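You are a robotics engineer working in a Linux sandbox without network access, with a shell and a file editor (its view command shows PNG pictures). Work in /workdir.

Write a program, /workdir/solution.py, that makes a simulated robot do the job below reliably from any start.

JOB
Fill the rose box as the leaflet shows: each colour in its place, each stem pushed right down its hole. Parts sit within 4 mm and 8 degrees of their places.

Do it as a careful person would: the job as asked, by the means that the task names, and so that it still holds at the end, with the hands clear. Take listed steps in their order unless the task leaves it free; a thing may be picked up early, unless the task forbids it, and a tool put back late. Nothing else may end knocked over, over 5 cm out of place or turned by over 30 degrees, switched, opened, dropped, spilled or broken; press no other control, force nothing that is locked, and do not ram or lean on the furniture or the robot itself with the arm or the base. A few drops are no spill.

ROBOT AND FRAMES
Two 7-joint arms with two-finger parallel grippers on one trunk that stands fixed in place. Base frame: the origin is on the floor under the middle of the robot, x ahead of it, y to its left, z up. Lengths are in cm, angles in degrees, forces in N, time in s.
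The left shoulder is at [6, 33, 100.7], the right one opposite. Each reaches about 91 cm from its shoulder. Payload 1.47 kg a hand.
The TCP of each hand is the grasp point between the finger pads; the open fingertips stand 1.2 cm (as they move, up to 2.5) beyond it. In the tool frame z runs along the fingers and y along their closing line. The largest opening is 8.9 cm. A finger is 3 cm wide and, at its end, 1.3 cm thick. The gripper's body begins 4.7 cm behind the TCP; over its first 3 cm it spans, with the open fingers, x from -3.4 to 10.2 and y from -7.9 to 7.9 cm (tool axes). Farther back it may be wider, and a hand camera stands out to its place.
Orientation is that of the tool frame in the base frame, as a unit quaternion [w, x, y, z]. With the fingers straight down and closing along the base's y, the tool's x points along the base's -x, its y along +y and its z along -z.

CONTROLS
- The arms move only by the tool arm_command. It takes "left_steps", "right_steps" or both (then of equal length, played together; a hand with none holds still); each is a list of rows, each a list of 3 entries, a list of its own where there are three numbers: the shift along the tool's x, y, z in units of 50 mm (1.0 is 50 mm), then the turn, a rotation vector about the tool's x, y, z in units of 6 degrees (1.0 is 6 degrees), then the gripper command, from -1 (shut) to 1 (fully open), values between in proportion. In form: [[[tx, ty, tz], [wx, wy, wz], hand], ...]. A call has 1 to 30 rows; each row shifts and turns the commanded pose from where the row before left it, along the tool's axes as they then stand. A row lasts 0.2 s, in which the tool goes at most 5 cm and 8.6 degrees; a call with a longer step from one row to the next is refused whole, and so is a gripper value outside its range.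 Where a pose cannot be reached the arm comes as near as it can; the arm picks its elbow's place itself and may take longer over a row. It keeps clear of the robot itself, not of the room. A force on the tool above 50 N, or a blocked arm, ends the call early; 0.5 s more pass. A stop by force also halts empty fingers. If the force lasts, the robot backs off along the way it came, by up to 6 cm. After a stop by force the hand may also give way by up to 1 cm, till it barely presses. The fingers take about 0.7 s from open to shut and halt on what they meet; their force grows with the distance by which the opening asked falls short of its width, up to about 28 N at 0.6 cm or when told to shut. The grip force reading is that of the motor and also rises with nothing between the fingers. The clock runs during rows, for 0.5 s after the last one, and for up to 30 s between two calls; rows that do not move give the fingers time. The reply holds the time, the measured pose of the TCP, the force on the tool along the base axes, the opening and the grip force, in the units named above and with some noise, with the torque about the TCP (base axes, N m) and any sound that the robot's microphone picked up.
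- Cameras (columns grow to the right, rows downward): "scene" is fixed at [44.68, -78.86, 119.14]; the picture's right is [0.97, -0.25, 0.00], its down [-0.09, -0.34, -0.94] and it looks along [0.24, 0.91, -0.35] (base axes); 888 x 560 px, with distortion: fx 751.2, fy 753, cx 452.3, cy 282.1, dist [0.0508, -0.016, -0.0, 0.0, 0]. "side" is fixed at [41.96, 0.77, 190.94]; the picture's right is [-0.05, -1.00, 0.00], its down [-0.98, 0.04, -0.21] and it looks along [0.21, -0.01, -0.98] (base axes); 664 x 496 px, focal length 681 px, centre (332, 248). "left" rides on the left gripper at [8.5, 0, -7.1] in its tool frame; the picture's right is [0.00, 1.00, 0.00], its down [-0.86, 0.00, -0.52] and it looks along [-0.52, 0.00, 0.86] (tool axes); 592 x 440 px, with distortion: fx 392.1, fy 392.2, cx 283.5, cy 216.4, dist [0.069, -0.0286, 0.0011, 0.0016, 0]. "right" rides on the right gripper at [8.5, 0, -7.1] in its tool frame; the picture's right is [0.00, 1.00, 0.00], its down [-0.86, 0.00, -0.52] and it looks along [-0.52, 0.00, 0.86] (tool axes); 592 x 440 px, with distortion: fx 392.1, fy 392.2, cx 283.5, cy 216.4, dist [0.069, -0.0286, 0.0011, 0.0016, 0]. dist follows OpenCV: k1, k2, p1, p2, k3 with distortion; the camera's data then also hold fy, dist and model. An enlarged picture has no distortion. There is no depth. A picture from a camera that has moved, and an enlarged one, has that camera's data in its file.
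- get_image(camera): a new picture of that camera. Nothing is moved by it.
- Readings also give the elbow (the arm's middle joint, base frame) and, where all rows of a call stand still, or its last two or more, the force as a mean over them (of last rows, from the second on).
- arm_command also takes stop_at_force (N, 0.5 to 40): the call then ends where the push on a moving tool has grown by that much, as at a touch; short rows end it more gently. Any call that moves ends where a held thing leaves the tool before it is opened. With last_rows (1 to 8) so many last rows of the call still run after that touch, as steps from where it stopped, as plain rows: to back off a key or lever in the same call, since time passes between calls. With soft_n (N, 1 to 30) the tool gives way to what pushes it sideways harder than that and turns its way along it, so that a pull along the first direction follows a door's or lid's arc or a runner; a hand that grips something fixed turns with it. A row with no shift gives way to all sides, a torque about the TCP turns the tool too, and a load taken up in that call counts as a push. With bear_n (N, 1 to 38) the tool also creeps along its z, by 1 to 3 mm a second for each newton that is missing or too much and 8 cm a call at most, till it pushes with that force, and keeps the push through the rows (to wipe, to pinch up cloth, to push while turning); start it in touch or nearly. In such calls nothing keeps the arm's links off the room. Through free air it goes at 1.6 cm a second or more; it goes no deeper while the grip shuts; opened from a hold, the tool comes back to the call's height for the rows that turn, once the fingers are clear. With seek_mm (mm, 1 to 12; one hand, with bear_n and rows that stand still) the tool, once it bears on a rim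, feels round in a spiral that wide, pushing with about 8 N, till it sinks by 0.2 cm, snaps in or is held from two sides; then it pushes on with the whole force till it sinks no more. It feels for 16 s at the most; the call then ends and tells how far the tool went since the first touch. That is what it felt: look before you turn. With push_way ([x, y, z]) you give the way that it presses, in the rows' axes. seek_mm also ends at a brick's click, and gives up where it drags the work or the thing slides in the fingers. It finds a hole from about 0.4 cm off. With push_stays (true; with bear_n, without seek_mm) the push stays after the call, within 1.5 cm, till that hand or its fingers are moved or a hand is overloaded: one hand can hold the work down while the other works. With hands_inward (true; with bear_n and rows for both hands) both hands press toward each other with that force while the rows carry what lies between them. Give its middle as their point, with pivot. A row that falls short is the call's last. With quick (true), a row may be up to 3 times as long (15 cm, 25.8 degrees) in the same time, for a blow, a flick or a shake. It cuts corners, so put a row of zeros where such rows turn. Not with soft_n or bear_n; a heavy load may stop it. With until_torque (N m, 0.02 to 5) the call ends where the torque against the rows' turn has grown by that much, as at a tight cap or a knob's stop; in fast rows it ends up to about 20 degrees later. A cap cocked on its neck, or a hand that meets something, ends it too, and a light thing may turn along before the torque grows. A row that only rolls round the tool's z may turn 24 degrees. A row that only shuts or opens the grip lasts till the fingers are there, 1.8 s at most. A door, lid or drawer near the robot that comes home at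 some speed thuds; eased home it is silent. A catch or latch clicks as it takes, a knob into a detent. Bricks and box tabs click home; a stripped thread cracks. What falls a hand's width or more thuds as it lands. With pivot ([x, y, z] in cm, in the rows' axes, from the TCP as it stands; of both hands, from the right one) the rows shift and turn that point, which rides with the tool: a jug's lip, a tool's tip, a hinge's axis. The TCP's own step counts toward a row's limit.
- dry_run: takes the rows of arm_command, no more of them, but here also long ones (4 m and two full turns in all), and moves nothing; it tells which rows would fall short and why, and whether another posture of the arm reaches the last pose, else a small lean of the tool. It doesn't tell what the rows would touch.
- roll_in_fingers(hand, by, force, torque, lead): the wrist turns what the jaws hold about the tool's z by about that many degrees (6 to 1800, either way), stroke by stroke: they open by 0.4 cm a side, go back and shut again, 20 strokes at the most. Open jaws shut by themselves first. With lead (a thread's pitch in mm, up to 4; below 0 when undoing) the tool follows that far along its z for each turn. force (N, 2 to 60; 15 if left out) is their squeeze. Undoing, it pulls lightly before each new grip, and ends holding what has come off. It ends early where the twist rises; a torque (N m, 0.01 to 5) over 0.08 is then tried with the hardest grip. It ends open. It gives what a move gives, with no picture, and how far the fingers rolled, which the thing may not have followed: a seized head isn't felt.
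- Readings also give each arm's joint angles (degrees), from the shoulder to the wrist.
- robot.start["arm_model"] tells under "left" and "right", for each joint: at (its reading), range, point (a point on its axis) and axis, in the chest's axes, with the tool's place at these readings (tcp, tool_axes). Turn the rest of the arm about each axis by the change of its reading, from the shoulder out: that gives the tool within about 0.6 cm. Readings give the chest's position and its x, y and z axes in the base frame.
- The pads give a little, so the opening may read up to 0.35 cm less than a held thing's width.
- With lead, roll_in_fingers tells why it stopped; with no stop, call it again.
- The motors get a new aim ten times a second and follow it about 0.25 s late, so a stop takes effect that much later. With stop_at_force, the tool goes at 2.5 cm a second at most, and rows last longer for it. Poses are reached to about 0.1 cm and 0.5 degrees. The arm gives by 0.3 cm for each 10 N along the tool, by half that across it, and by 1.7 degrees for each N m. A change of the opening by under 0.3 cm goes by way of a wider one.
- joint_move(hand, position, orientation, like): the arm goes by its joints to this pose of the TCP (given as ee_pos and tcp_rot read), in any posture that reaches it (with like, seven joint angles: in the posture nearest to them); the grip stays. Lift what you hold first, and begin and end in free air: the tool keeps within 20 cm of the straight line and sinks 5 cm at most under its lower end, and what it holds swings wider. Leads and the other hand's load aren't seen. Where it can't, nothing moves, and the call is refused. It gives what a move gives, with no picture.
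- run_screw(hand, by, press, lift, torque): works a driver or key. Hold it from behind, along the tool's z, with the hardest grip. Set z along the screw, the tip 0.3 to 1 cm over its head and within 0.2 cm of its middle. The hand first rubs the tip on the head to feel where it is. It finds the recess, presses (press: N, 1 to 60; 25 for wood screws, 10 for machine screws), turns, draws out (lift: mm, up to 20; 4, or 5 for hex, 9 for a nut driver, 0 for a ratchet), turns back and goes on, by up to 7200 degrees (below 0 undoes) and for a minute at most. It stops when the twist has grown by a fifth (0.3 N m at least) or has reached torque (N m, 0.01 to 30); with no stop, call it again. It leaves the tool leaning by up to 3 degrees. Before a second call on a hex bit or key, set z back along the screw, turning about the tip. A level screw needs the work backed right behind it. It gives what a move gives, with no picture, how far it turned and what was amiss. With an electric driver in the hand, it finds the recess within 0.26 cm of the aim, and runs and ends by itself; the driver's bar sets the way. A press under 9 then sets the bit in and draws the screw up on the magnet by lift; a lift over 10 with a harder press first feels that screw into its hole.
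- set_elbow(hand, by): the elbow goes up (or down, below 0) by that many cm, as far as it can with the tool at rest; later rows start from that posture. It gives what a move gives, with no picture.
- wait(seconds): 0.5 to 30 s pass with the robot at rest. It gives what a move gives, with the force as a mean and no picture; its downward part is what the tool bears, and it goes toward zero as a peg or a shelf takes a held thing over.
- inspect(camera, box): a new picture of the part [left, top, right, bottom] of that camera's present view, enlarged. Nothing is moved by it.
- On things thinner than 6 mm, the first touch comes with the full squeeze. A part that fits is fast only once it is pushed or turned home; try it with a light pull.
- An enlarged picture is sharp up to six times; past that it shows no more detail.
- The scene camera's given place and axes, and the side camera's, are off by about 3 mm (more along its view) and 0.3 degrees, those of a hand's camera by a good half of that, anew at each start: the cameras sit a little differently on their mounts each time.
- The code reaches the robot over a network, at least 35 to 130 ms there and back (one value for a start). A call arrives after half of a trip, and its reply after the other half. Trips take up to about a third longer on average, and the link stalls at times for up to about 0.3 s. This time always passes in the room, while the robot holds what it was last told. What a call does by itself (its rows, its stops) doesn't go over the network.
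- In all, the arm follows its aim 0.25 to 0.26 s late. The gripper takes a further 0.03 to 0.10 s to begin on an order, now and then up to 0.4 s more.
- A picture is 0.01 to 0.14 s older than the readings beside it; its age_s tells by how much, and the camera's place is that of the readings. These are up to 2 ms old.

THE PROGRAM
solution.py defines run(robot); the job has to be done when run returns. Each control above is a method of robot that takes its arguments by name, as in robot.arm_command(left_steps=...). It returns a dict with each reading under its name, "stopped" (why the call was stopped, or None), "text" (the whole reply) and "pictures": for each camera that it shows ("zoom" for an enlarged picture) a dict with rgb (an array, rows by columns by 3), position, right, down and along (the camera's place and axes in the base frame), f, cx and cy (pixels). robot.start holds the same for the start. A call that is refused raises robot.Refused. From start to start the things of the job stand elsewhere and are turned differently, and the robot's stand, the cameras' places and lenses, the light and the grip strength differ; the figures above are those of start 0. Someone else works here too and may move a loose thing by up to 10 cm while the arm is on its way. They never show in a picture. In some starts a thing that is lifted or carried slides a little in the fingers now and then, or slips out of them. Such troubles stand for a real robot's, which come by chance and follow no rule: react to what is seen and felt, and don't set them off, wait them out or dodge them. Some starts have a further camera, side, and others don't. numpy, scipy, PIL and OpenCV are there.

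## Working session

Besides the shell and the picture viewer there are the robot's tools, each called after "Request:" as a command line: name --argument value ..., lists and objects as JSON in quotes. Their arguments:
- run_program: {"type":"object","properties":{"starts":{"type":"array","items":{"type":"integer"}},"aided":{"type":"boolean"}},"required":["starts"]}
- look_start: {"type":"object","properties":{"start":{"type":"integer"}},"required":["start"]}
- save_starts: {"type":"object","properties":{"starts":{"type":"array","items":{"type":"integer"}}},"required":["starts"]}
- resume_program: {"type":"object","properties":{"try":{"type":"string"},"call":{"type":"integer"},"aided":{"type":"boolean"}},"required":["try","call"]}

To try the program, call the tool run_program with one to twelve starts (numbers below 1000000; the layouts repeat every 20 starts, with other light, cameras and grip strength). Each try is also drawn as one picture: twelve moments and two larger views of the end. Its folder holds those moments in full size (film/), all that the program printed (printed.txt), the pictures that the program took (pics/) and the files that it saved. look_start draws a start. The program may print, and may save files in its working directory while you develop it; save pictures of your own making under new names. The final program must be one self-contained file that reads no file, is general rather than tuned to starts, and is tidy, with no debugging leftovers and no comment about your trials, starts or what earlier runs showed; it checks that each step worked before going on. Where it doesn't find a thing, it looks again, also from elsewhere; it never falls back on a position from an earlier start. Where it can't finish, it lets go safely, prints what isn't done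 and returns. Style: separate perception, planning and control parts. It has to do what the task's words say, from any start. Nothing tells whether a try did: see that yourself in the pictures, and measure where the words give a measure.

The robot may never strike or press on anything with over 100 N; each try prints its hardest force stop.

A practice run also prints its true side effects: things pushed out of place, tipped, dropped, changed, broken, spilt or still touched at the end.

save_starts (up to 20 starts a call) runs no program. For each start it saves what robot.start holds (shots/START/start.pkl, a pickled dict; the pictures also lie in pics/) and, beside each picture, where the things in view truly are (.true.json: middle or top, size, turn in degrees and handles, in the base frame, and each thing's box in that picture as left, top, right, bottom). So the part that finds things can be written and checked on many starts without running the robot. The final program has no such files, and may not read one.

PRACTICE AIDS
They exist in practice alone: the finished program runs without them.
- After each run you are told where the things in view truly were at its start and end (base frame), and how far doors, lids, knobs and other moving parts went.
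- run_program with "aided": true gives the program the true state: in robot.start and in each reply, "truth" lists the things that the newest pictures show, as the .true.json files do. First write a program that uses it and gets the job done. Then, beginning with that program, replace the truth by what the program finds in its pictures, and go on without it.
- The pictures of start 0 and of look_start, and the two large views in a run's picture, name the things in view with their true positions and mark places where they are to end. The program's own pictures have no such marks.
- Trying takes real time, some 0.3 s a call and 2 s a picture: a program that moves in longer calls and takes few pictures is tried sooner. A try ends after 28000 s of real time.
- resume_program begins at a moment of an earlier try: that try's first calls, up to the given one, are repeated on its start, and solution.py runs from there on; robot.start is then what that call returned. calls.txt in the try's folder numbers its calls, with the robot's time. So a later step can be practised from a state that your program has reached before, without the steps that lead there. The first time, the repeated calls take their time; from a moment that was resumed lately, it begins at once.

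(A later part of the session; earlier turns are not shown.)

View /workdir/pics/m.png

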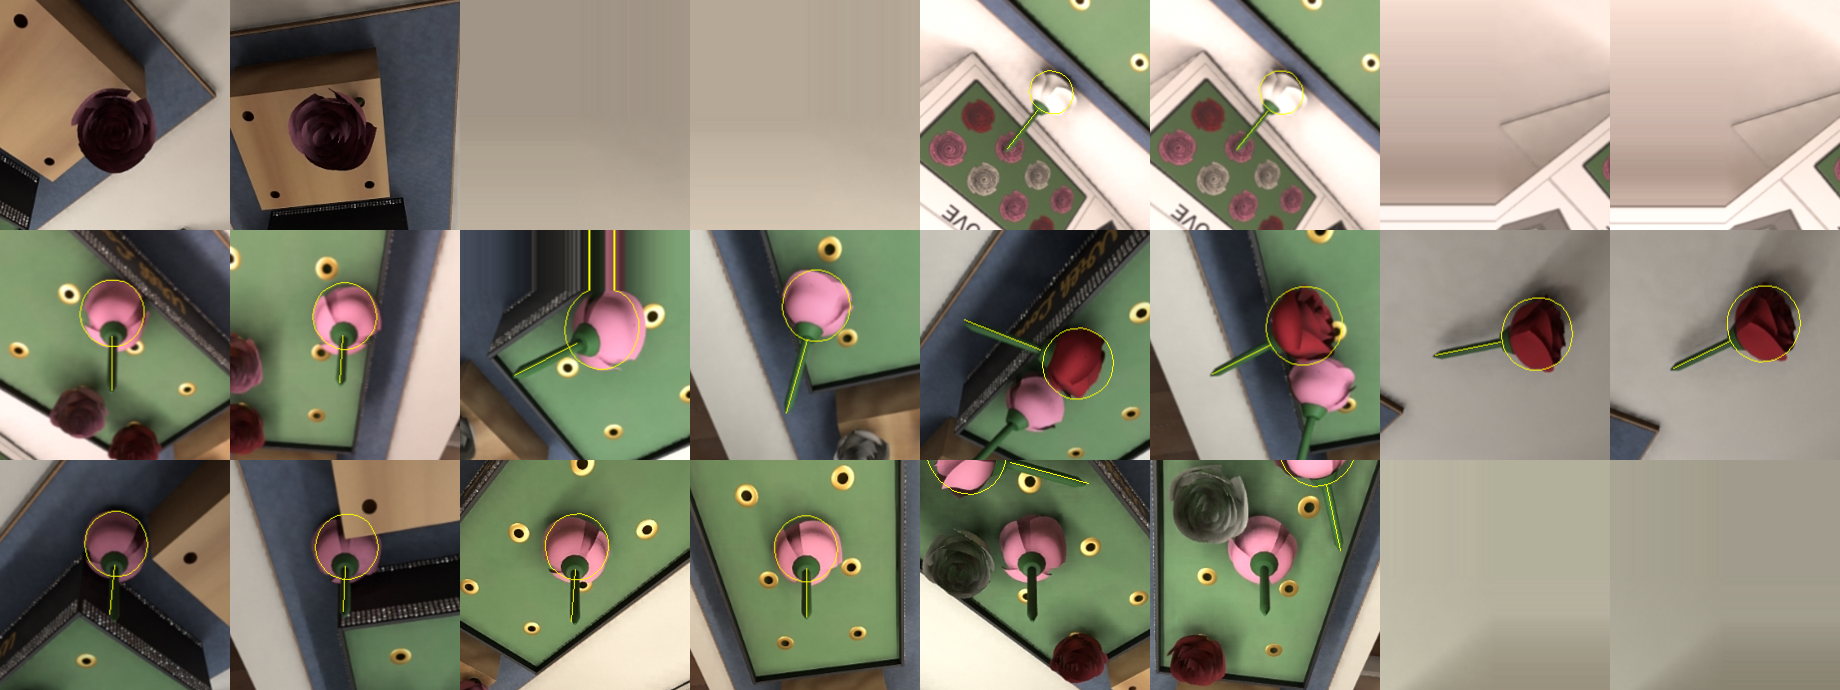

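```bash
cd /workdir && ls && cat build.sh && wc -l src/*.py && cat src/a_head.py src/b_view.py
```

```text
ba.py
build.sh
cal.pkl
col.py
data.py
dd.py
dev.py
explore1.py
explore2.py
explore3.py
explore4.py
geo.py
lib.py
mont.py
pics
proto.py
runs
shots
solution.py
src
st.pkl
start0
stats.py
summ.py
t1.py
t10.py
t11.py
t2.py
t3.py
t4.py
t5.py
t6.py
t7.py
t8.py
t9.py
x1.py
x2.py
#!/bin/bash
# build.sh [extra files...] : concatenates src/*.py (+ extras) into solution.py
cd /workdir; cat src/*.py "$@" > solution.py; python3 -m pyflakes solution.py 2>/dev/null; python3 -c "import solution"; wc -l solution.py
  140 src/a_head.py
  110 src/b_view.py
  132 src/c_box.py
   79 src/d_heads.py
   47 src/e_leaflet.py
   56 src/f_stem.py
   23 src/g_spin.py
   67 src/g_tfallen.py
   78 src/h_plan.py
   91 src/i_arm.py
  223 src/j_job.py
 1046 total
"""Fill the rose box as its leaflet shows.

Each hand takes the roses from the stand on its own side. While one hand holds a rose over
its hole, the camera of the other looks on from the side, so that the stem is measured in two
views just before it goes in. Lengths are in cm and in the base frame, angles in degrees.
"""
from collections import Counter
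from copy import copy
from dataclasses import dataclass
from functools import cached_property
from itertools import product

import cv2
import numpy as np
from scipy.optimize import least_squares
from scipy.spatial.transform import Rotation

# --------------------------------------------------------------------------------------------
# Dimensions of the kit
# --------------------------------------------------------------------------------------------

ROWS, COLUMNS = 2, 4            # holes are numbered as the leaflet reads: far row first
PITCH = 6.4
BOX_HALF = np.array([7.0, 13.4])
FOAM_HALF = BOX_HALF - 0.3
RIM_HEIGHT = 0.8                # this and the next two are heights over the foam
STAND_HEIGHT = -0.8
STAND_TIP_HEIGHT = -5.8
TABLE_HEIGHT = -7.0

ROSE_LENGTH = 9.0
STEM_LENGTH = 5.0
STEM_RADIUS = 0.25
HEAD_RADIUS = 2.25
HEAD_MIDDLE = 7.5               # from the stem's tip

UP = np.array([0.0, 0.0, 1.0])
SIDES = {"left": 1, "right": -1}


# --------------------------------------------------------------------------------------------
# Geometry
# --------------------------------------------------------------------------------------------

def unit(vector):
    vector = np.asarray(vector, float)
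    return vector / np.linalg.norm(vector, axis=-1, keepdims=True)


def heading(degrees):
    return np.array([np.cos(np.radians(degrees)), np.sin(np.radians(degrees)), 0.0])


def turn(axis, degrees):
    return Rotation.from_rotvec(unit(axis) * np.radians(degrees)).as_matrix()


def turn_between(start, end):
    """The shortest rotation that takes one direction to another."""
    return Rotation.align_vectors([end], [start])[0].as_matrix()


def angle_between(a, b):
    return np.degrees(np.arccos(np.clip(unit(a) @ unit(b), -1, 1)))


def level_distance(a, b):
    return np.linalg.norm((np.asarray(a) - b)[..., :2], axis=-1)


def at_height(point, z):
    return np.array([point[0], point[1], z])


def ramp(value, zero, one):
    return np.clip((value - zero) / (one - zero), 0, 1)


def circle(count):
    angles = np.arange(count) * 2 * np.pi / count
    return np.stack([np.cos(angles), np.sin(angles)], axis=-1)


def level_grid(middle, half, step):
    """Level points round a middle, as an array indexed by x and y."""
    offsets = np.arange(-round(half / step), round(half / step) + 1) * step
    return middle + np.stack(np.meshgrid(offsets, offsets, [0.0], indexing="ij"), -1)[:, :, 0]


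@dataclass
class Pose:
    position: np.ndarray
    rotation: np.ndarray

    def raised(self, height):
        return Pose(self.position + height * UP, self.rotation)

    def to_room(self, stem):
        return Stem(self.rotation @ stem.tip + self.position, self.rotation @ stem.axis)

    def to_tool(self, stem):
        return Stem((stem.tip - self.position) @ self.rotation, stem.axis @ self.rotation)


@dataclass
class Box:
    middle: np.ndarray          # of the foam's top
    yaw: float

    @property
    def foam_z(self):
        return self.middle[2]

    @property
    def holes(self):
        steps = [((ROWS - 1) / 2 - row, (COLUMNS - 1) / 2 - column, 0)
                 for row, column in product(range(ROWS), range(COLUMNS))]
        return self.middle + PITCH * np.array(steps) @ turn(UP, self.yaw).T

    def local(self, points):
        return (points - self.middle) @ turn(UP, self.yaw)

    def covers(self, points, half=BOX_HALF):
        return (np.abs(self.local(points)[..., :2]) <= half).all(axis=-1)


@dataclass
class Head:
    middle: np.ndarray
    colour: str
    score: float


@dataclass
class Stem:
    tip: np.ndarray
    axis: np.ndarray            # from the tip to the head

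    def point(self, length):
        return self.tip + np.multiply.outer(length, self.axis)
# --------------------------------------------------------------------------------------------
# Perception: pictures
# --------------------------------------------------------------------------------------------

class View:
    """A picture with its camera model and colour maps that do not depend on the light.

    mount is the camera's own offset (cm) and rotation (radians) from its stated place.
    """

    def __init__(self, picture, mount=np.zeros(6), white=None):
        self.picture = picture
        self.rgb = np.asarray(picture["rgb"])
        stated = Rotation.from_matrix([picture["right"], picture["down"], picture["along"]])
        self.position = picture["position"] + mount[:3] @ stated.as_matrix()
        self.axes = (Rotation.from_rotvec(mount[3:]) * stated).as_matrix()
        self.focal = np.array([picture["f"], picture.get("fy", picture["f"])], float)
        self.centre = np.array([picture["cx"], picture["cy"]], float) - 0.5
        self.distortion = np.array(picture.get("dist", np.zeros(5)), float)
        self._white = white

    def project(self, points):
        local = (np.asarray(points) - self.position) @ self.axes.T
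        depth = np.where(local[..., 2] > 1, local[..., 2], np.nan)
        x, y = local[..., 0] / depth, local[..., 1] / depth
        k1, k2, p1, p2, k3 = self.distortion
        r2 = np.minimum(x * x + y * y, 1.5)
        gain = 1 + r2 * (k1 + r2 * (k2 + r2 * k3))
        bent = np.stack([x * gain + 2 * p1 * x * y + p2 * (r2 + 2 * x * x),
                         y * gain + 2 * p2 * x * y + p1 * (r2 + 2 * y * y)], axis=-1)
        return bent * self.focal + self.centre

    def rays(self, pixels):
        flat = (np.reshape(pixels, (-1, 1, 2)) - self.centre) / self.focal
        straight = cv2.undistortPoints(flat, np.eye(3), self.distortion)[:, 0]
        return unit(np.c_[straight, np.ones(len(straight))] @ self.axes)

    def on_level(self, pixels, z):
        if not len(pixels):
            return np.zeros((0, 3))
        rays = self.rays(pixels)
        return self.position + rays * (z - self.position[2]) / rays[:, 2:]

    def across(self, points):
        """Two directions square to the line of sight at each point."""
        sight = unit(points - self.position)
        right = unit(np.cross(self.axes[1], sight))
        return right, np.cross(sight, right)

    def sample(self, image, points):
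        """The image's values at points of the room; NaN outside the picture."""
        return read_pixels(image, self.project(points))

    @cached_property
    def white(self):
        """The colour of the bright, neutral things in view, unless it was given."""
        if self._white is not None:
            return self._white
        colours = cv2.blur(self.rgb, (4, 4))[::4, ::4].reshape(-1, 3) + 1.0
        tint = np.log(colours[:, 0] * colours[:, 2] / colours[:, 1] ** 2)
        plain = colours[(colours.max(1) < 252) & (colours.min(1) > 0.6 * colours.max(1))
                        & (np.abs(tint) < 0.15)]
        if len(plain) < 100:
            return np.full(3, colours.mean())
        plain = plain[np.argsort(plain.sum(1))]
        return np.median(plain[len(plain) // 2:len(plain) * 9 // 10], axis=0)

    @cached_property
    def balanced(self):
        smooth = cv2.GaussianBlur(self.rgb.astype(np.float32), (0, 0), 0.8)
        return ((smooth + 1.5) / self.white).astype(np.float32)

    @cached_property
    def tones(self):
        return tones_of(self.balanced)

    @cached_property
    def light(self):
        return np.ascontiguousarray(self.tones[..., 2])

    @cached_property
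    def leaf(self):
        """How much each pixel has the deep green of a stem, from 0 to 1."""
        return ramp(self.tones[..., 0], -0.4, -1.2).astype(np.float32)

    @cached_property
    def foam(self):
        magenta, warmth, light = np.moveaxis(self.tones, -1, 0)
        return ((magenta < -0.33) & (np.abs(warmth) < 0.3) & (light > -1.8)).astype(np.float32)


def tones_of(balanced):
    """Magenta against green, red against blue, and lightness, each as a logarithm."""
    red, green, blue = np.moveaxis(np.log(balanced), -1, 0)
    return np.stack([red + blue - 2 * green, red - blue, np.max([red, green, blue], axis=0)], -1)


def read_pixels(image, pixels):
    flat = np.nan_to_num(np.reshape(pixels, (1, -1, 2)), nan=-9).astype(np.float32)
    parts = [cv2.remap(image, flat[:, start:start + 30000], None, cv2.INTER_LINEAR,
                       borderMode=cv2.BORDER_CONSTANT, borderValue=[np.nan] * 4)
             for start in range(0, flat.shape[1], 30000)]
    return np.concatenate(parts, axis=1).reshape(np.shape(pixels)[:-1] + image.shape[2:])


def seen_mean(values, axis=-1):
    """The mean of the values that are not NaN; zero where there is none."""
    return np.nansum(values, axis) / np.maximum(np.isfinite(values).sum(axis), 1)
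```

```bash
cd /workdir && cat src/h_plan.py src/i_arm.py src/j_job.py
```

```text
# --------------------------------------------------------------------------------------------
# Planning
# --------------------------------------------------------------------------------------------

HAND_YAW = 47                   # the fingers close diagonally, between the neighbouring heads
HAND_LEAN = 15
MOST_TWIST = 11
GRIP_LENGTH = 9.2               # from the stem's tip to the TCP
VIEW_HEIGHT = 9.0               # of the TCP over its grip, to look at a head
CARRY_HEIGHT = 6.0              # of a held stem's tip over the foam
HOVER_HEIGHT = 2.0
READY_JOINTS = [10, 0, -10, 90, 0, 70, 135]


def pointing(yaw, lean):
    """The fingers down, then leaning toward a heading; the camera follows behind them."""
    return turn(UP, yaw) @ turn([0, 1, 0], -lean) @ np.diag([-1.0, 1.0, -1.0])


def side_pose(side, origin, x, y, z, yaw, lean):
    """A pose given for the left hand, mirrored for the right one."""
    return Pose(origin + np.array([x, side * y, z], float), pointing(-side * yaw, lean))


def rest_pose(side):
    return side_pose(side, 0, 50, 30, 103, HAND_YAW, HAND_LEAN)


def box_search_poses(side):
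    return [side_pose(side, 0, x, y, z, HAND_YAW, lean) for x, y, z, lean in
            [(60, 10, 102, 15), (62, 8, 110, 10), (52, 10, 106, 15), (66, 4, 106, 15),
             (60, 20, 108, 15)]]


def calibration_poses(side, box):
    return [side_pose(side, box.middle, *place) for place in
            [(-3.5, 8, 19, 90, 0), (-7.5, 10, 21, HAND_YAW, HAND_LEAN), (-1.5, 18, 19, 35, 30)]]


def leaflet_poses(side, box):
    return [side_pose(side, box.middle, *place) for place in
            [(-3, 20, 22, 35, 35), (-8, 14, 22, 35, 40), (-3, 26, 22, 50, 40)]]


def stand_poses(side, box):
    return [side_pose(side, box.middle, x, y, z, HAND_YAW, 5) for x, y, z in
            [(-5.5, 26, 21), (-5.5, 28, 28), (-13, 32, 24), (1, 32, 24), (-10, 20, 24)]]


def watch_pose(side, box):
    """From here a hand's camera looks across the other hand's half of the box."""
    return side_pose(side, box.middle, -13.4, 7, 13.5, HAND_YAW, 35)


def working_rotation(side, yaw):
    """The hand's orientation at a thing turned by yaw, as far as the wrist follows it."""
    return pointing(-side * np.clip(HAND_YAW - side * yaw, 36, 100), HAND_LEAN)


def grip_pose(side, middle, yaw):
    return Pose(middle + (GRIP_LENGTH - HEAD_MIDDLE) * UP, working_rotation(side, yaw))


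def upright_pose(held, rotation, tip):
    """The pose nearest to an orientation in which the held stem stands upright on a point."""
    rotation = turn_between(rotation @ held.axis, UP) @ rotation
    return Pose(tip - rotation @ held.tip, rotation)


def filling_order():
    """The far row first, as in the leaflet; the hands change over once in each row."""
    return [1, 0, 2, 3, 6, 7, 5, 4]


def seated_head(box, number):
    return box.holes[number] + (HEAD_MIDDLE - STEM_LENGTH) * UP


# --------------------------------------------------------------------------------------------
# Control: one arm
# --------------------------------------------------------------------------------------------

ROW_SHIFT, ROW_TURN, MOST_ROWS = 5.0, 6.0, 30
WIDEST = 8.9


class Arm:
    """An arm with its gripper and camera. aim is the pose that its next rows start from."""

    def __init__(self, robot, hand):
        self.robot, self.hand, self.side = robot, hand, SIDES[hand]
        self.mount, self.white = np.zeros(6), None
        self.grip = 1.0
        self._read(robot.start)
        self.aim = self.pose

    def _read(self, reply):
        rotation = Rotation.from_quat(np.roll(reply[f"{self.hand}_tcp_rot"], -1)).as_matrix()
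        self.pose = Pose(np.array(reply[f"{self.hand}_ee_pos"], float), rotation)
        self.force = np.array(reply[f"{self.hand}_ft_force"], float)
        self.opening = reply[f"{self.hand}_opening"]
        self.stopped = reply.get("stopped")

    def _play(self, rows, **options):
        self._read(self.robot.arm_command(**{f"{self.hand}_steps": rows}, **options))

    def _still(self):
        return [[[0, 0, 0], [0, 0, 0], self.grip]]

    def _rows(self, goal, step):
        shift = goal.position - self.aim.position
        spin = Rotation.from_matrix(self.aim.rotation.T @ goal.rotation).as_rotvec(degrees=True)
        count = int(max(np.linalg.norm(shift) / step, np.linalg.norm(spin) / 8)) + 1
        turned = Rotation.from_rotvec(np.outer(np.arange(count) / count, spin), degrees=True)
        shifts = turned.inv().apply(shift @ self.aim.rotation) / count / ROW_SHIFT
        return [[row.tolist(), (spin / count / ROW_TURN).tolist(), self.grip] for row in shifts]

    def move(self, goal, step=4.0, force=None):
        """Go straight to a pose, stopping at a force if given. Tells whether it got there."""
        distance = np.linalg.norm(goal.position - self.aim.position)
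        rows = self._rows(goal, step) + self._still()
        for first in range(0, len(rows), MOST_ROWS):
            self._play(rows[first:first + MOST_ROWS], **({"stop_at_force": force} if force else {}))
            if self.stopped:
                break
        error = self.pose.position - goal.position
        if self.stopped or np.linalg.norm(error) > 1.5:
            self.aim = self.pose
            return False
        # Each move lands with its own scatter, so only a share of the error is taken as drift.
        share = 0 if np.linalg.norm(self.force) > 2 else 0.45 if distance < 5 else 0.15
        self.aim = Pose(goal.position + share * error, goal.rotation)
        return True

    def swing(self, goal, like=READY_JOINTS):
        """Go to a pose by the joints, through free air."""
        quaternion = np.roll(Rotation.from_matrix(goal.rotation).as_quat(), 1)
        self._read(self.robot.joint_move(hand=self.hand, position=goal.position.tolist(),
                                         orientation=quaternion.tolist(), like=like))
        self.aim = self.pose if self.stopped else goal

    def set_opening(self, width, wait=True):
        self.grip = float(np.clip(2 * width / WIDEST - 1, -1, 1))
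        if wait:
            self._play(self._still())

    @property
    def holds_head(self):
        return self.grip == -1 and abs(self.opening - 2 * HEAD_RADIUS) < 1.0

    def look(self):
        picture = self.robot.get_image(camera=self.hand)["pictures"][self.hand]
        view = View(picture, self.mount, self.white)
        self.white = view.white
        return view

    def look_closely(self, point):
        """An enlarged view round a point; the whole view if the point is at or past its edge."""
        view = self.look()
        size = np.array(view.rgb.shape[1::-1])
        middle = view.project(point)
        if not np.all((0 < middle) & (middle < size)):
            return view
        corner = np.clip(middle - size / 6, 0, size * 2 / 3)
        box = np.r_[corner, corner + size / 3].astype(int).tolist()
        return View(self.robot.inspect(camera=self.hand, box=box)["pictures"]["zoom"],
                    self.mount, self.white)


# --------------------------------------------------------------------------------------------
# Control: the job
# --------------------------------------------------------------------------------------------

APPROACH_OPENING, RELEASE_OPENING = 6.0, 5.6
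TOUCH_FORCE, PUSH_FORCE = 5, 12
TRIES = 4


class Trouble(Exception):
    """A step did not work."""


@dataclass
class Grasp:
    held: Stem                  # in the tool's frame
    view: View                  # from the hand, as the fingers shut
    stem: Stem                  # where the rose stood in that view
    spin: float = 0.0


class Job:
    def __init__(self, robot):
        self.robot = robot
        self.arms = [Arm(robot, hand) for hand in SIDES]
        self.box = self.first_box = self.pattern = None
        self.stock = {hand: [] for hand in SIDES}

    def other(self, arm):
        return self.arms[1 - self.arms.index(arm)]

    # ---- Survey

    def survey(self):
        for arm in self.arms:
            arm.swing(rest_pose(arm.side))
        box = self.search_box(self.arms)
        views = []
        for arm in sorted(self.arms, key=lambda arm: abs(arm.aim.position[1])):
            for pose in calibration_poses(arm.side, box):
                arm.move(pose)
                views.append((arm.hand, arm.look()))
            arm.move(stand_poses(arm.side, box)[0])
            views.append((arm.hand, arm.look()))
        self.box, mounts, _ = calibrate(views, box)
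        self.first_box = self.box
        for arm in self.arms:
            arm.mount = mounts[arm.hand]
            self.count_stock(arm)
        self.pattern = self.search_leaflet([view for _, view in views])

    def search_box(self, arms):
        for tries in zip(*(box_search_poses(arm.side) for arm in arms)):
            for arm, pose in zip(arms, tries):
                arm.move(pose)
                view = arm.look()
                z = self.box.foam_z if self.box else foam_height(view)
                box = z and find_box(view, z)
                if box:
                    return box
                arm.move(rest_pose(arm.side))
        raise Trouble("the box was not found")

    def search_leaflet(self, views):
        readings = [read_leaflet(view) for view in views]
        for arm in self.arms:
            for pose in leaflet_poses(arm.side, self.box):
                if not any(readings):
                    arm.move(pose)
                    readings.append(read_leaflet(arm.look()))
                    arm.move(rest_pose(arm.side))
        if not any(readings):
            raise Trouble("the leaflet could not be read")
        return Counter(tuple(reading) for reading in readings if reading).most_common(1)[0][0]

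    def count_stock(self, arm):
        """Note the roses that the hand sees standing on its side of the box."""
        around = at_height(arm.pose.position + 4 * heading(-arm.side * HAND_YAW),
                           self.box.foam_z + STAND_TIP_HEIGHT + HEAD_MIDDLE)
        self.stock[arm.hand] = [head for head in find_heads(arm.look(), around, 16)
                                if arm.side * (head.middle[1] - self.box.middle[1]) > 0
                                and not self.box.covers(head.middle)]

    # ---- Picking

    def choose_rose(self, number):
        """A rose of the hole's colour and the arm for it, looking again if none is known."""
        colour, hole = self.pattern[number], self.box.holes[number]
        for arm in sorted(self.arms, key=lambda arm: level_distance(rest_pose(arm.side).position, hole)):
            for pose in [None] + stand_poses(arm.side, self.first_box):
                if pose:
                    arm.move(pose)
                    self.count_stock(arm)
                heads = [head for head in self.stock[arm.hand] if head.colour == colour]
                if heads:
                    head = min(heads, key=lambda head: level_distance(head.middle, hole))
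                    self.stock[arm.hand] = [rest for rest in self.stock[arm.hand] if rest is not head]
                    return arm, head
        raise Trouble(f"no {colour} rose was found")

    def pick(self, arm, head):
        arm.set_opening(APPROACH_OPENING, wait=False)
        arm.move(grip_pose(arm.side, head.middle, self.first_box.yaw).raised(VIEW_HEIGHT))
        watcher = self.other(arm)
        watcher.set_opening(WIDEST, wait=False)
        watcher.move(watch_pose(watcher.side, self.box))
        seen = find_heads(arm.look(), head.middle, 2.5)
        if not seen or seen[0].colour != head.colour:
            self.stock[arm.hand] = []
            raise Trouble(f"the {head.colour} rose is no longer where it stood")
        grip = grip_pose(arm.side, seen[0].middle, self.first_box.yaw)
        arrived = (arm.move(grip.raised(4.5)) and arm.move(grip.raised(0.5), 0.5, TOUCH_FORCE)
                   and arm.move(grip))
        if arrived:
            arm.set_opening(0)
        if not arm.holds_head:
            self.stock[arm.hand] = []
            raise Trouble(f"the {head.colour} rose could not be gripped")
        stem = Stem(arm.pose.position - GRIP_LENGTH * UP, UP)
        grasp = Grasp(arm.pose.to_tool(stem), arm.look(), stem)
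        self.carry(arm, grip.raised(CARRY_HEIGHT - STAND_TIP_HEIGHT), step=1.5)
        return grasp

    def carry(self, arm, goal, step=3.0, force=None):
        arrived = arm.move(goal, step, force)
        if not arm.holds_head:
            raise Trouble("the rose slipped out of the fingers")
        return arrived

    # ---- Placing

    def tip_pose(self, arm, grasp, number, height):
        """The pose that holds the stem upright with its tip at a height over its hole."""
        twist = np.clip(grasp.spin, -MOST_TWIST, MOST_TWIST)
        return upright_pose(grasp.held, working_rotation(arm.side, self.box.yaw - twist),
                            self.box.holes[number] + height * UP)

    def bring_over(self, arm, grasp, number):
        """Carry the rose over its hole, following the box if it has been moved."""
        for _ in range(TRIES):
            self.carry(arm, self.tip_pose(arm, grasp, number, CARRY_HEIGHT))
            expected = self.box.holes[number]
            box = fit_box(arm.look(), self.box)
            if not box:
                watcher = self.other(arm)
                self.carry(arm, Pose(rest_pose(arm.side).position, arm.aim.rotation))
                box = self.search_box([watcher])
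                watcher.move(watch_pose(watcher.side, box))
            self.box = box
            if level_distance(box.holes[number], expected) < 1:
                return
        raise Trouble("the box does not stay in its place")

    def sight_stem(self, arm, grasp, number):
        """Hold the stem close over its hole and measure how it lies in the fingers."""
        for _ in range(TRIES):
            goal = self.tip_pose(arm, grasp, number, HOVER_HEIGHT)
            if not self.carry(arm, goal, 0.5, TOUCH_FORCE):
                return False
            near = arm.look()
            box = fit_box(near, self.box)
            if not box:
                return False
            self.box = box
            side = self.other(arm).look_closely(box.holes[number] + 3.5 * UP)
            guess = arm.pose.to_room(grasp.held)
            stem = measure_stem(*(anchored(view, box, number) or view for view in (near, side)), guess)
            if not stem:
                return False
            grasp.held = arm.pose.to_tool(stem)
            grasp.spin = head_spin(grasp.view, near, grasp.stem)
            if np.linalg.norm(stem.tip - guess.tip) < 0.6 and angle_between(stem.axis, guess.axis) < 3:
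                return True
        return False

    def depth(self, arm, grasp):
        return self.box.foam_z - arm.pose.to_room(grasp.held).tip[2]

    def insert(self, arm, grasp, number):
        """Feel the stem into its hole and push it home. Tells whether it went in."""
        for height in (1.2, 0.7):
            self.carry(arm, self.tip_pose(arm, grasp, number, height))
        self.carry(arm, self.tip_pose(arm, grasp, number, -2), 0.5, TOUCH_FORCE)
        if self.depth(arm, grasp) < 1.2:
            return False
        self.carry(arm, self.tip_pose(arm, grasp, number, -STEM_LENGTH - 1.5), 0.5, PUSH_FORCE)
        return True

    def place(self, arm, grasp, number):
        for _ in range(TRIES):
            self.bring_over(arm, grasp, number)
            if self.sight_stem(arm, grasp, number) and self.insert(arm, grasp, number):
                return
            self.carry(arm, arm.aim.raised(CARRY_HEIGHT + self.depth(arm, grasp)), step=1.5)
        raise Trouble("the stem did not find its hole")

    def let_go(self, arm):
        arm.set_opening(RELEASE_OPENING)
        height = self.box.foam_z - STEM_LENGTH + GRIP_LENGTH + VIEW_HEIGHT
        arm.move(arm.aim.raised(max(height - arm.aim.position[2], 0)), step=2)

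    def fill(self, number):
        arm, head = self.choose_rose(number)
        grasp = self.pick(arm, head)
        self.place(arm, grasp, number)
        self.let_go(arm)
        seen = find_heads(arm.look(), seated_head(self.box, number), 1.5)

    def withdraw(self):
        for arm in self.arms:
            rest = rest_pose(arm.side)
            arm.move(Pose(at_height(arm.aim.position, rest.position[2] - 4), arm.aim.rotation))
            arm.move(rest)


def run(robot):
    job = Job(robot)
    job.survey()
    for number in filling_order():
        job.fill(number)
    job.withdraw()
```

```bash
cd /workdir && cat src/c_box.py src/d_heads.py src/e_leaflet.py
```

```text
# --------------------------------------------------------------------------------------------
# Perception: the box and the cameras' mounts
# --------------------------------------------------------------------------------------------

def find_holes(view):
    """The pixels of the empty holes: dark spots in a brass ring on the foam."""
    size = int(view.focal[0] * 0.09) | 1
    depth = cv2.morphologyEx(view.light, cv2.MORPH_BLACKHAT, np.ones((size, size), np.uint8))
    count, labels, stats, _ = cv2.connectedComponentsWithStats((depth > 0.7).astype(np.uint8))
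    holes = []
    for label in range(1, count):
        left, top, width, height, area = stats[label]
        if area < 4 or max(width, height) > size:
            continue
        spot = np.argwhere(labels[top:top + height, left:left + width] == label)[:, ::-1]
        spot += (left, top)
        weights = depth[spot[:, 1], spot[:, 0]] - 0.7
        middle = np.average(spot, axis=0, weights=np.minimum(weights, 0.5))
        spread, directions = np.linalg.eigh(np.cov(spot.T, bias=True) + np.eye(2) / 12)
        if area < 0.85 * 4 * np.pi * np.sqrt(spread.prod()):
            continue
        outline = (circle(24) * 2 * np.sqrt(spread)) @ directions.T
        magenta, warmth, shine = read_pixels(view.tones, middle + 1.9 * outline).T
        around = read_pixels(view.foam, middle + 4.2 * outline)
        yellow = (warmth > 0.25) & (magenta < 0.1) & (shine > -1.2)
        if np.mean(yellow | (shine > 0.1)) > 0.7 and yellow.mean() > 0.2 and seen_mean(around) > 0.5:
            holes.append(middle)
    return np.reshape(holes, (-1, 2))


def foam_height(view):
    """The height at which the holes in view lie one pitch apart."""
    points = view.on_level(find_holes(view), view.position[2] - 1)
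    if len(points) < 5:
        return None
    gaps = np.sort(np.linalg.norm(points[:, None] - points, axis=-1), axis=1)[:, 1]
    return view.position[2] - PITCH / np.median(gaps)


def match_holes(view, box, within):
    """The numbers of the box's holes that are seen near their places, and their pixels."""
    pixels = find_holes(view)
    gaps = level_distance(view.on_level(pixels, box.foam_z)[:, None], box.holes)
    close = gaps.min(axis=1) < within
    return gaps.argmin(axis=1)[close], pixels[close]


def fit_box(view, box, within=1.2):
    """The box shifted and turned on to the holes in view, or None if it isn't there."""
    numbers, pixels = match_holes(view, box, within)
    if not len(numbers) or len(numbers) < len(find_holes(view)) - 1:
        return None
    seen = view.on_level(pixels, box.foam_z)
    trust = (15 / np.linalg.norm(seen - view.position, axis=1, keepdims=True)) ** 2

    def shifted(change):
        return Box(box.middle + [*change[:2], 0], box.yaw + change[2])

    def misfit(change):
        return np.r_[((shifted(change).holes[numbers] - seen) * trust).ravel(), 0.02 * change[2]]

    fitted = shifted(least_squares(misfit, np.zeros(3)).x)
    if level_distance(fitted.holes[numbers], seen).max() > 0.5:
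        return None
    points, foam = foam_round(view, seen[0])
    beyond = foam & ~fitted.covers(points, BOX_HALF + 0.5)
    return fitted if beyond.sum() < 0.03 * foam.sum() else None


def anchored(view, box, number):
    """The view shifted so that it shows a hole exactly in its place; None if it isn't seen."""
    numbers, pixels = match_holes(view, box, 0.8)
    if number not in numbers:
        return None
    shifted = copy(view)
    seen = view.on_level(pixels[numbers == number], box.foam_z)[0]
    shifted.position = view.position + box.holes[number] - seen
    return shifted


def foam_round(view, hole, step=0.25):
    """A level grid round a hole, and which of its points show the foam that the hole is in."""
    points = level_grid(hole, 2 * BOX_HALF[1], step)
    green = (view.sample(view.foam, points) > 0.5).astype(np.uint8)
    _, labels = cv2.connectedComponents(cv2.morphologyEx(green, cv2.MORPH_OPEN, np.ones((7, 7))))
    beside = labels[(level_distance(points, hole) < 2.5) & (labels > 0)]
    return points, labels == (np.bincount(beside).argmax() if len(beside) else -1)


def find_box(view, z):
    """The box, wherever it stands in a view of most of it that shows an empty hole."""
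    seen = view.on_level(find_holes(view), z)
    if not len(seen):
        return None
    hole = seen[level_distance(seen, view.position).argmin()]
    points, foam = foam_round(view, hole)
    foam_points = points[foam][::3]
    if len(foam_points) < 100:
        return None
    candidates = []
    for yaw in np.arange(-90, 90, 1.0):
        for offset in Box(np.zeros(3), yaw).holes:
            box = Box(hole - offset, yaw)
            hits = np.mean(level_distance(seen[:, None], box.holes).min(axis=1) < 0.6)
            candidates.append((box.covers(foam_points, FOAM_HALF).mean() + 0.2 * hits, box))
    candidates.sort(key=lambda candidate: -candidate[0])
    best_score, best = candidates[0]
    rival = next(score for score, box in candidates if level_distance(box.middle, best.middle) > 3)
    return fit_box(view, best) if best_score - rival > 0.03 else None


def calibrate(views, box):
    """The box and each hand camera's mount that explain the holes in all views together.

    views is a list of (hand, view), taken with the cameras at their stated places.
    """
    sightings = [(hand, view.picture, *match_holes(view, box, 1.2)) for hand, view in views]
    scales = np.tile([0.17] * 3 + [0.003] * 3, len(SIDES))

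    def unpack(values):
        return Box(values[:3], values[3]), dict(zip(SIDES, (values[4:] * scales).reshape(-1, 6)))

    def misfit(values):
        trial, mounts = unpack(values)
        errors = [View(picture, mounts[hand]).project(trial.holes[numbers]) - pixels
                  for hand, picture, numbers, pixels in sightings]
        return np.r_[np.concatenate(errors).ravel() / 0.3, values[4:]]

    fit = least_squares(misfit, np.r_[box.middle, box.yaw, 0 * scales], loss="soft_l1")
    return (*unpack(fit.x), 0.3 * np.median(np.abs(fit.fun)))




# --------------------------------------------------------------------------------------------
# Perception: the roses' heads
# --------------------------------------------------------------------------------------------

DISC = np.concatenate([radius * circle(round(7 * radius + 2)) for radius in (0.4, 0.9, 1.4, 1.8)])


def round_points(view, middles, offsets):
    """Points at offsets from each middle, as the camera sees a ball there."""
    right, down = view.across(middles)
    return (middles[..., None, :] + offsets[:, :1] * right[..., None, :]
            + offsets[:, 1:] * down[..., None, :])


def petal_map(view):
    """How much each pixel looks like a petal of any colour, from 0 to 1."""
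    magenta, warmth, light = np.moveaxis(view.tones, -1, 0)
    coloured = ramp(magenta, 0.15, 0.4) * ramp(warmth, 0.0, 0.2)
    pale = (ramp(light, -0.6, -0.9) * ramp(light, -3.0, -2.5) * ramp(magenta, -0.75, -0.5)
            * ramp(warmth, -0.12, 0.0) * ramp(warmth, 0.6, 0.45))
    return np.maximum(coloured, pale).astype(np.float32)


def head_scores(view, petals, middles):
    """How well a head fits at each middle: petals within its outline, something else beyond."""
    filled = np.nan_to_num(view.sample(petals, round_points(view, middles, DISC))).mean(axis=-1)
    scores = np.zeros(filled.shape)
    likely = filled > 0.6
    if likely.any():
        inner, outer = (view.sample(view.tones,
                                    round_points(view, middles[likely], radius * circle(36)))
                        for radius in (HEAD_RADIUS - 0.45, HEAD_RADIUS + 0.25))
        change = np.linalg.norm((inner - outer) * [1.5, 2, 1], axis=-1)
        scores[likely] = filled[likely] * np.nan_to_num(ramp(change, 0.25, 0.9), nan=0.5).mean(-1)
    return scores


def centre_head(view, petals, middle):
    """The middle moved, on its level, to the centre of the head's outline."""
    radii = np.arange(HEAD_RADIUS - 0.7, HEAD_RADIUS + 0.6, 0.04)
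    spokes = circle(60)
    for _ in range(2):
        points = round_points(view, middle, (spokes[:, None] * radii[:, None]).reshape(-1, 2))
        points = points.reshape(len(spokes), len(radii), 3)
        tones, petal = view.sample(view.tones, points), view.sample(petals, points)
        steps = np.linalg.norm((tones[:, 4:] - tones[:, :-4]) * [1.5, 2, 1], axis=-1)
        steps = np.nan_to_num(steps * (0.3 + np.maximum(petal[:, :-4] - petal[:, 4:], 0)))
        edges = radii[2:-2][steps.argmax(axis=1)]
        clear = np.minimum(steps.max(axis=1) / 0.5, 1)

        def misfit(values):
            return clear * (edges - spokes @ values[:2] - values[2])

        fit = least_squares(lambda values: np.r_[misfit(values), values[2] - HEAD_RADIUS + 0.1],
                            [0, 0, HEAD_RADIUS], loss="cauchy", f_scale=0.15)
        centre = round_points(view, middle, fit.x[None, :2])
        middle = view.on_level(view.project(centre), middle[2])[0]
    return middle


def colour_at(view, middle):
    colours = view.sample(view.balanced, round_points(view, middle, 0.9 * DISC))
    magenta, warmth, _ = tones_of(seen_mean(colours, axis=0) + 1e-6)
    return "white" if magenta < 0.18 else "red" if warmth > 0.93 else "pink"


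def find_heads(view, around, reach):
    """The heads on the level of a point and within reach of it, the clearest first."""
    petals = petal_map(view)
    middles = level_grid(around, reach, 0.3).reshape(-1, 3)
    scores = head_scores(view, petals, middles)
    heads = []
    while scores.max() > 0.63:
        middle = centre_head(view, petals, middles[scores.argmax()])
        heads.append(Head(middle, colour_at(view, middle), scores.max()))
        scores[level_distance(middles, middles[scores.argmax()]) < 1.8 * HEAD_RADIUS] = 0
    return heads


# --------------------------------------------------------------------------------------------
# Perception: the leaflet
# --------------------------------------------------------------------------------------------

def green_panels(view):
    """The corners of each green quadrangle: upper left, upper right, lower right, lower left."""
    green = (view.tones[..., 0] < -0.3).astype(np.uint8)
    for contour in cv2.findContours(green, cv2.RETR_EXTERNAL, cv2.CHAIN_APPROX_SIMPLE)[0]:
        hull = cv2.convexHull(contour)
        corners = cv2.approxPolyDP(hull, 0.03 * cv2.arcLength(hull, True), True)[:, 0]
        if len(corners) == 4 and cv2.contourArea(hull) > 1500:
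            rays = view.rays(corners)
            by_bearing = np.argsort(-np.arctan2(rays[:, 1], rays[:, 0]))
            left, right = (pair[np.argsort(-rays[pair, 2])] for pair in by_bearing.reshape(2, 2))
            yield corners[[left[0], right[0], right[1], left[1]]]


def read_panel(view, corners):
    """The colours of the roses if this panel shows the filled box from above, else None."""
    outline = FOAM_HALF * [[1, 1], [1, -1], [-1, -1], [-1, 1]]
    warp = cv2.getPerspectiveTransform(np.float32(outline), np.float32(corners))

    def colours_at(points):
        return read_pixels(view.balanced, cv2.perspectiveTransform(points[None], warp)[0])

    paper = np.nanpercentile(colours_at(np.concatenate(
        [np.linspace(a, b, 20) for a, b in zip(outline * 1.2, np.roll(outline * 1.2, 1, 0))])),
        70, axis=0)
    pattern = []
    for hole in Box(np.zeros(3), 0).holes[:, :2]:
        drawn = colours_at(hole + 0.9 * DISC) / paper
        between = colours_at(hole + 0.55 * PITCH * circle(8)[1::2]) / paper
        if not (np.mean(tones_of(drawn)[:, 0] > -0.25) > 0.85
                and np.mean(tones_of(between)[:, 0] < -0.25) > 0.7):
            return None
        magenta, warmth, _ = tones_of(drawn.mean(axis=0))
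        reddish = warmth - magenta / 3 > 0.21
        pattern.append("red" if reddish else "pink" if magenta > 0.18 else "white")
    return pattern


def read_leaflet(view):
    """The colour that belongs in each hole, or None if the plan isn't wholly in view."""
    patterns = (read_panel(view, corners) for corners in green_panels(view))
    return next((pattern for pattern in patterns if pattern), None)
```

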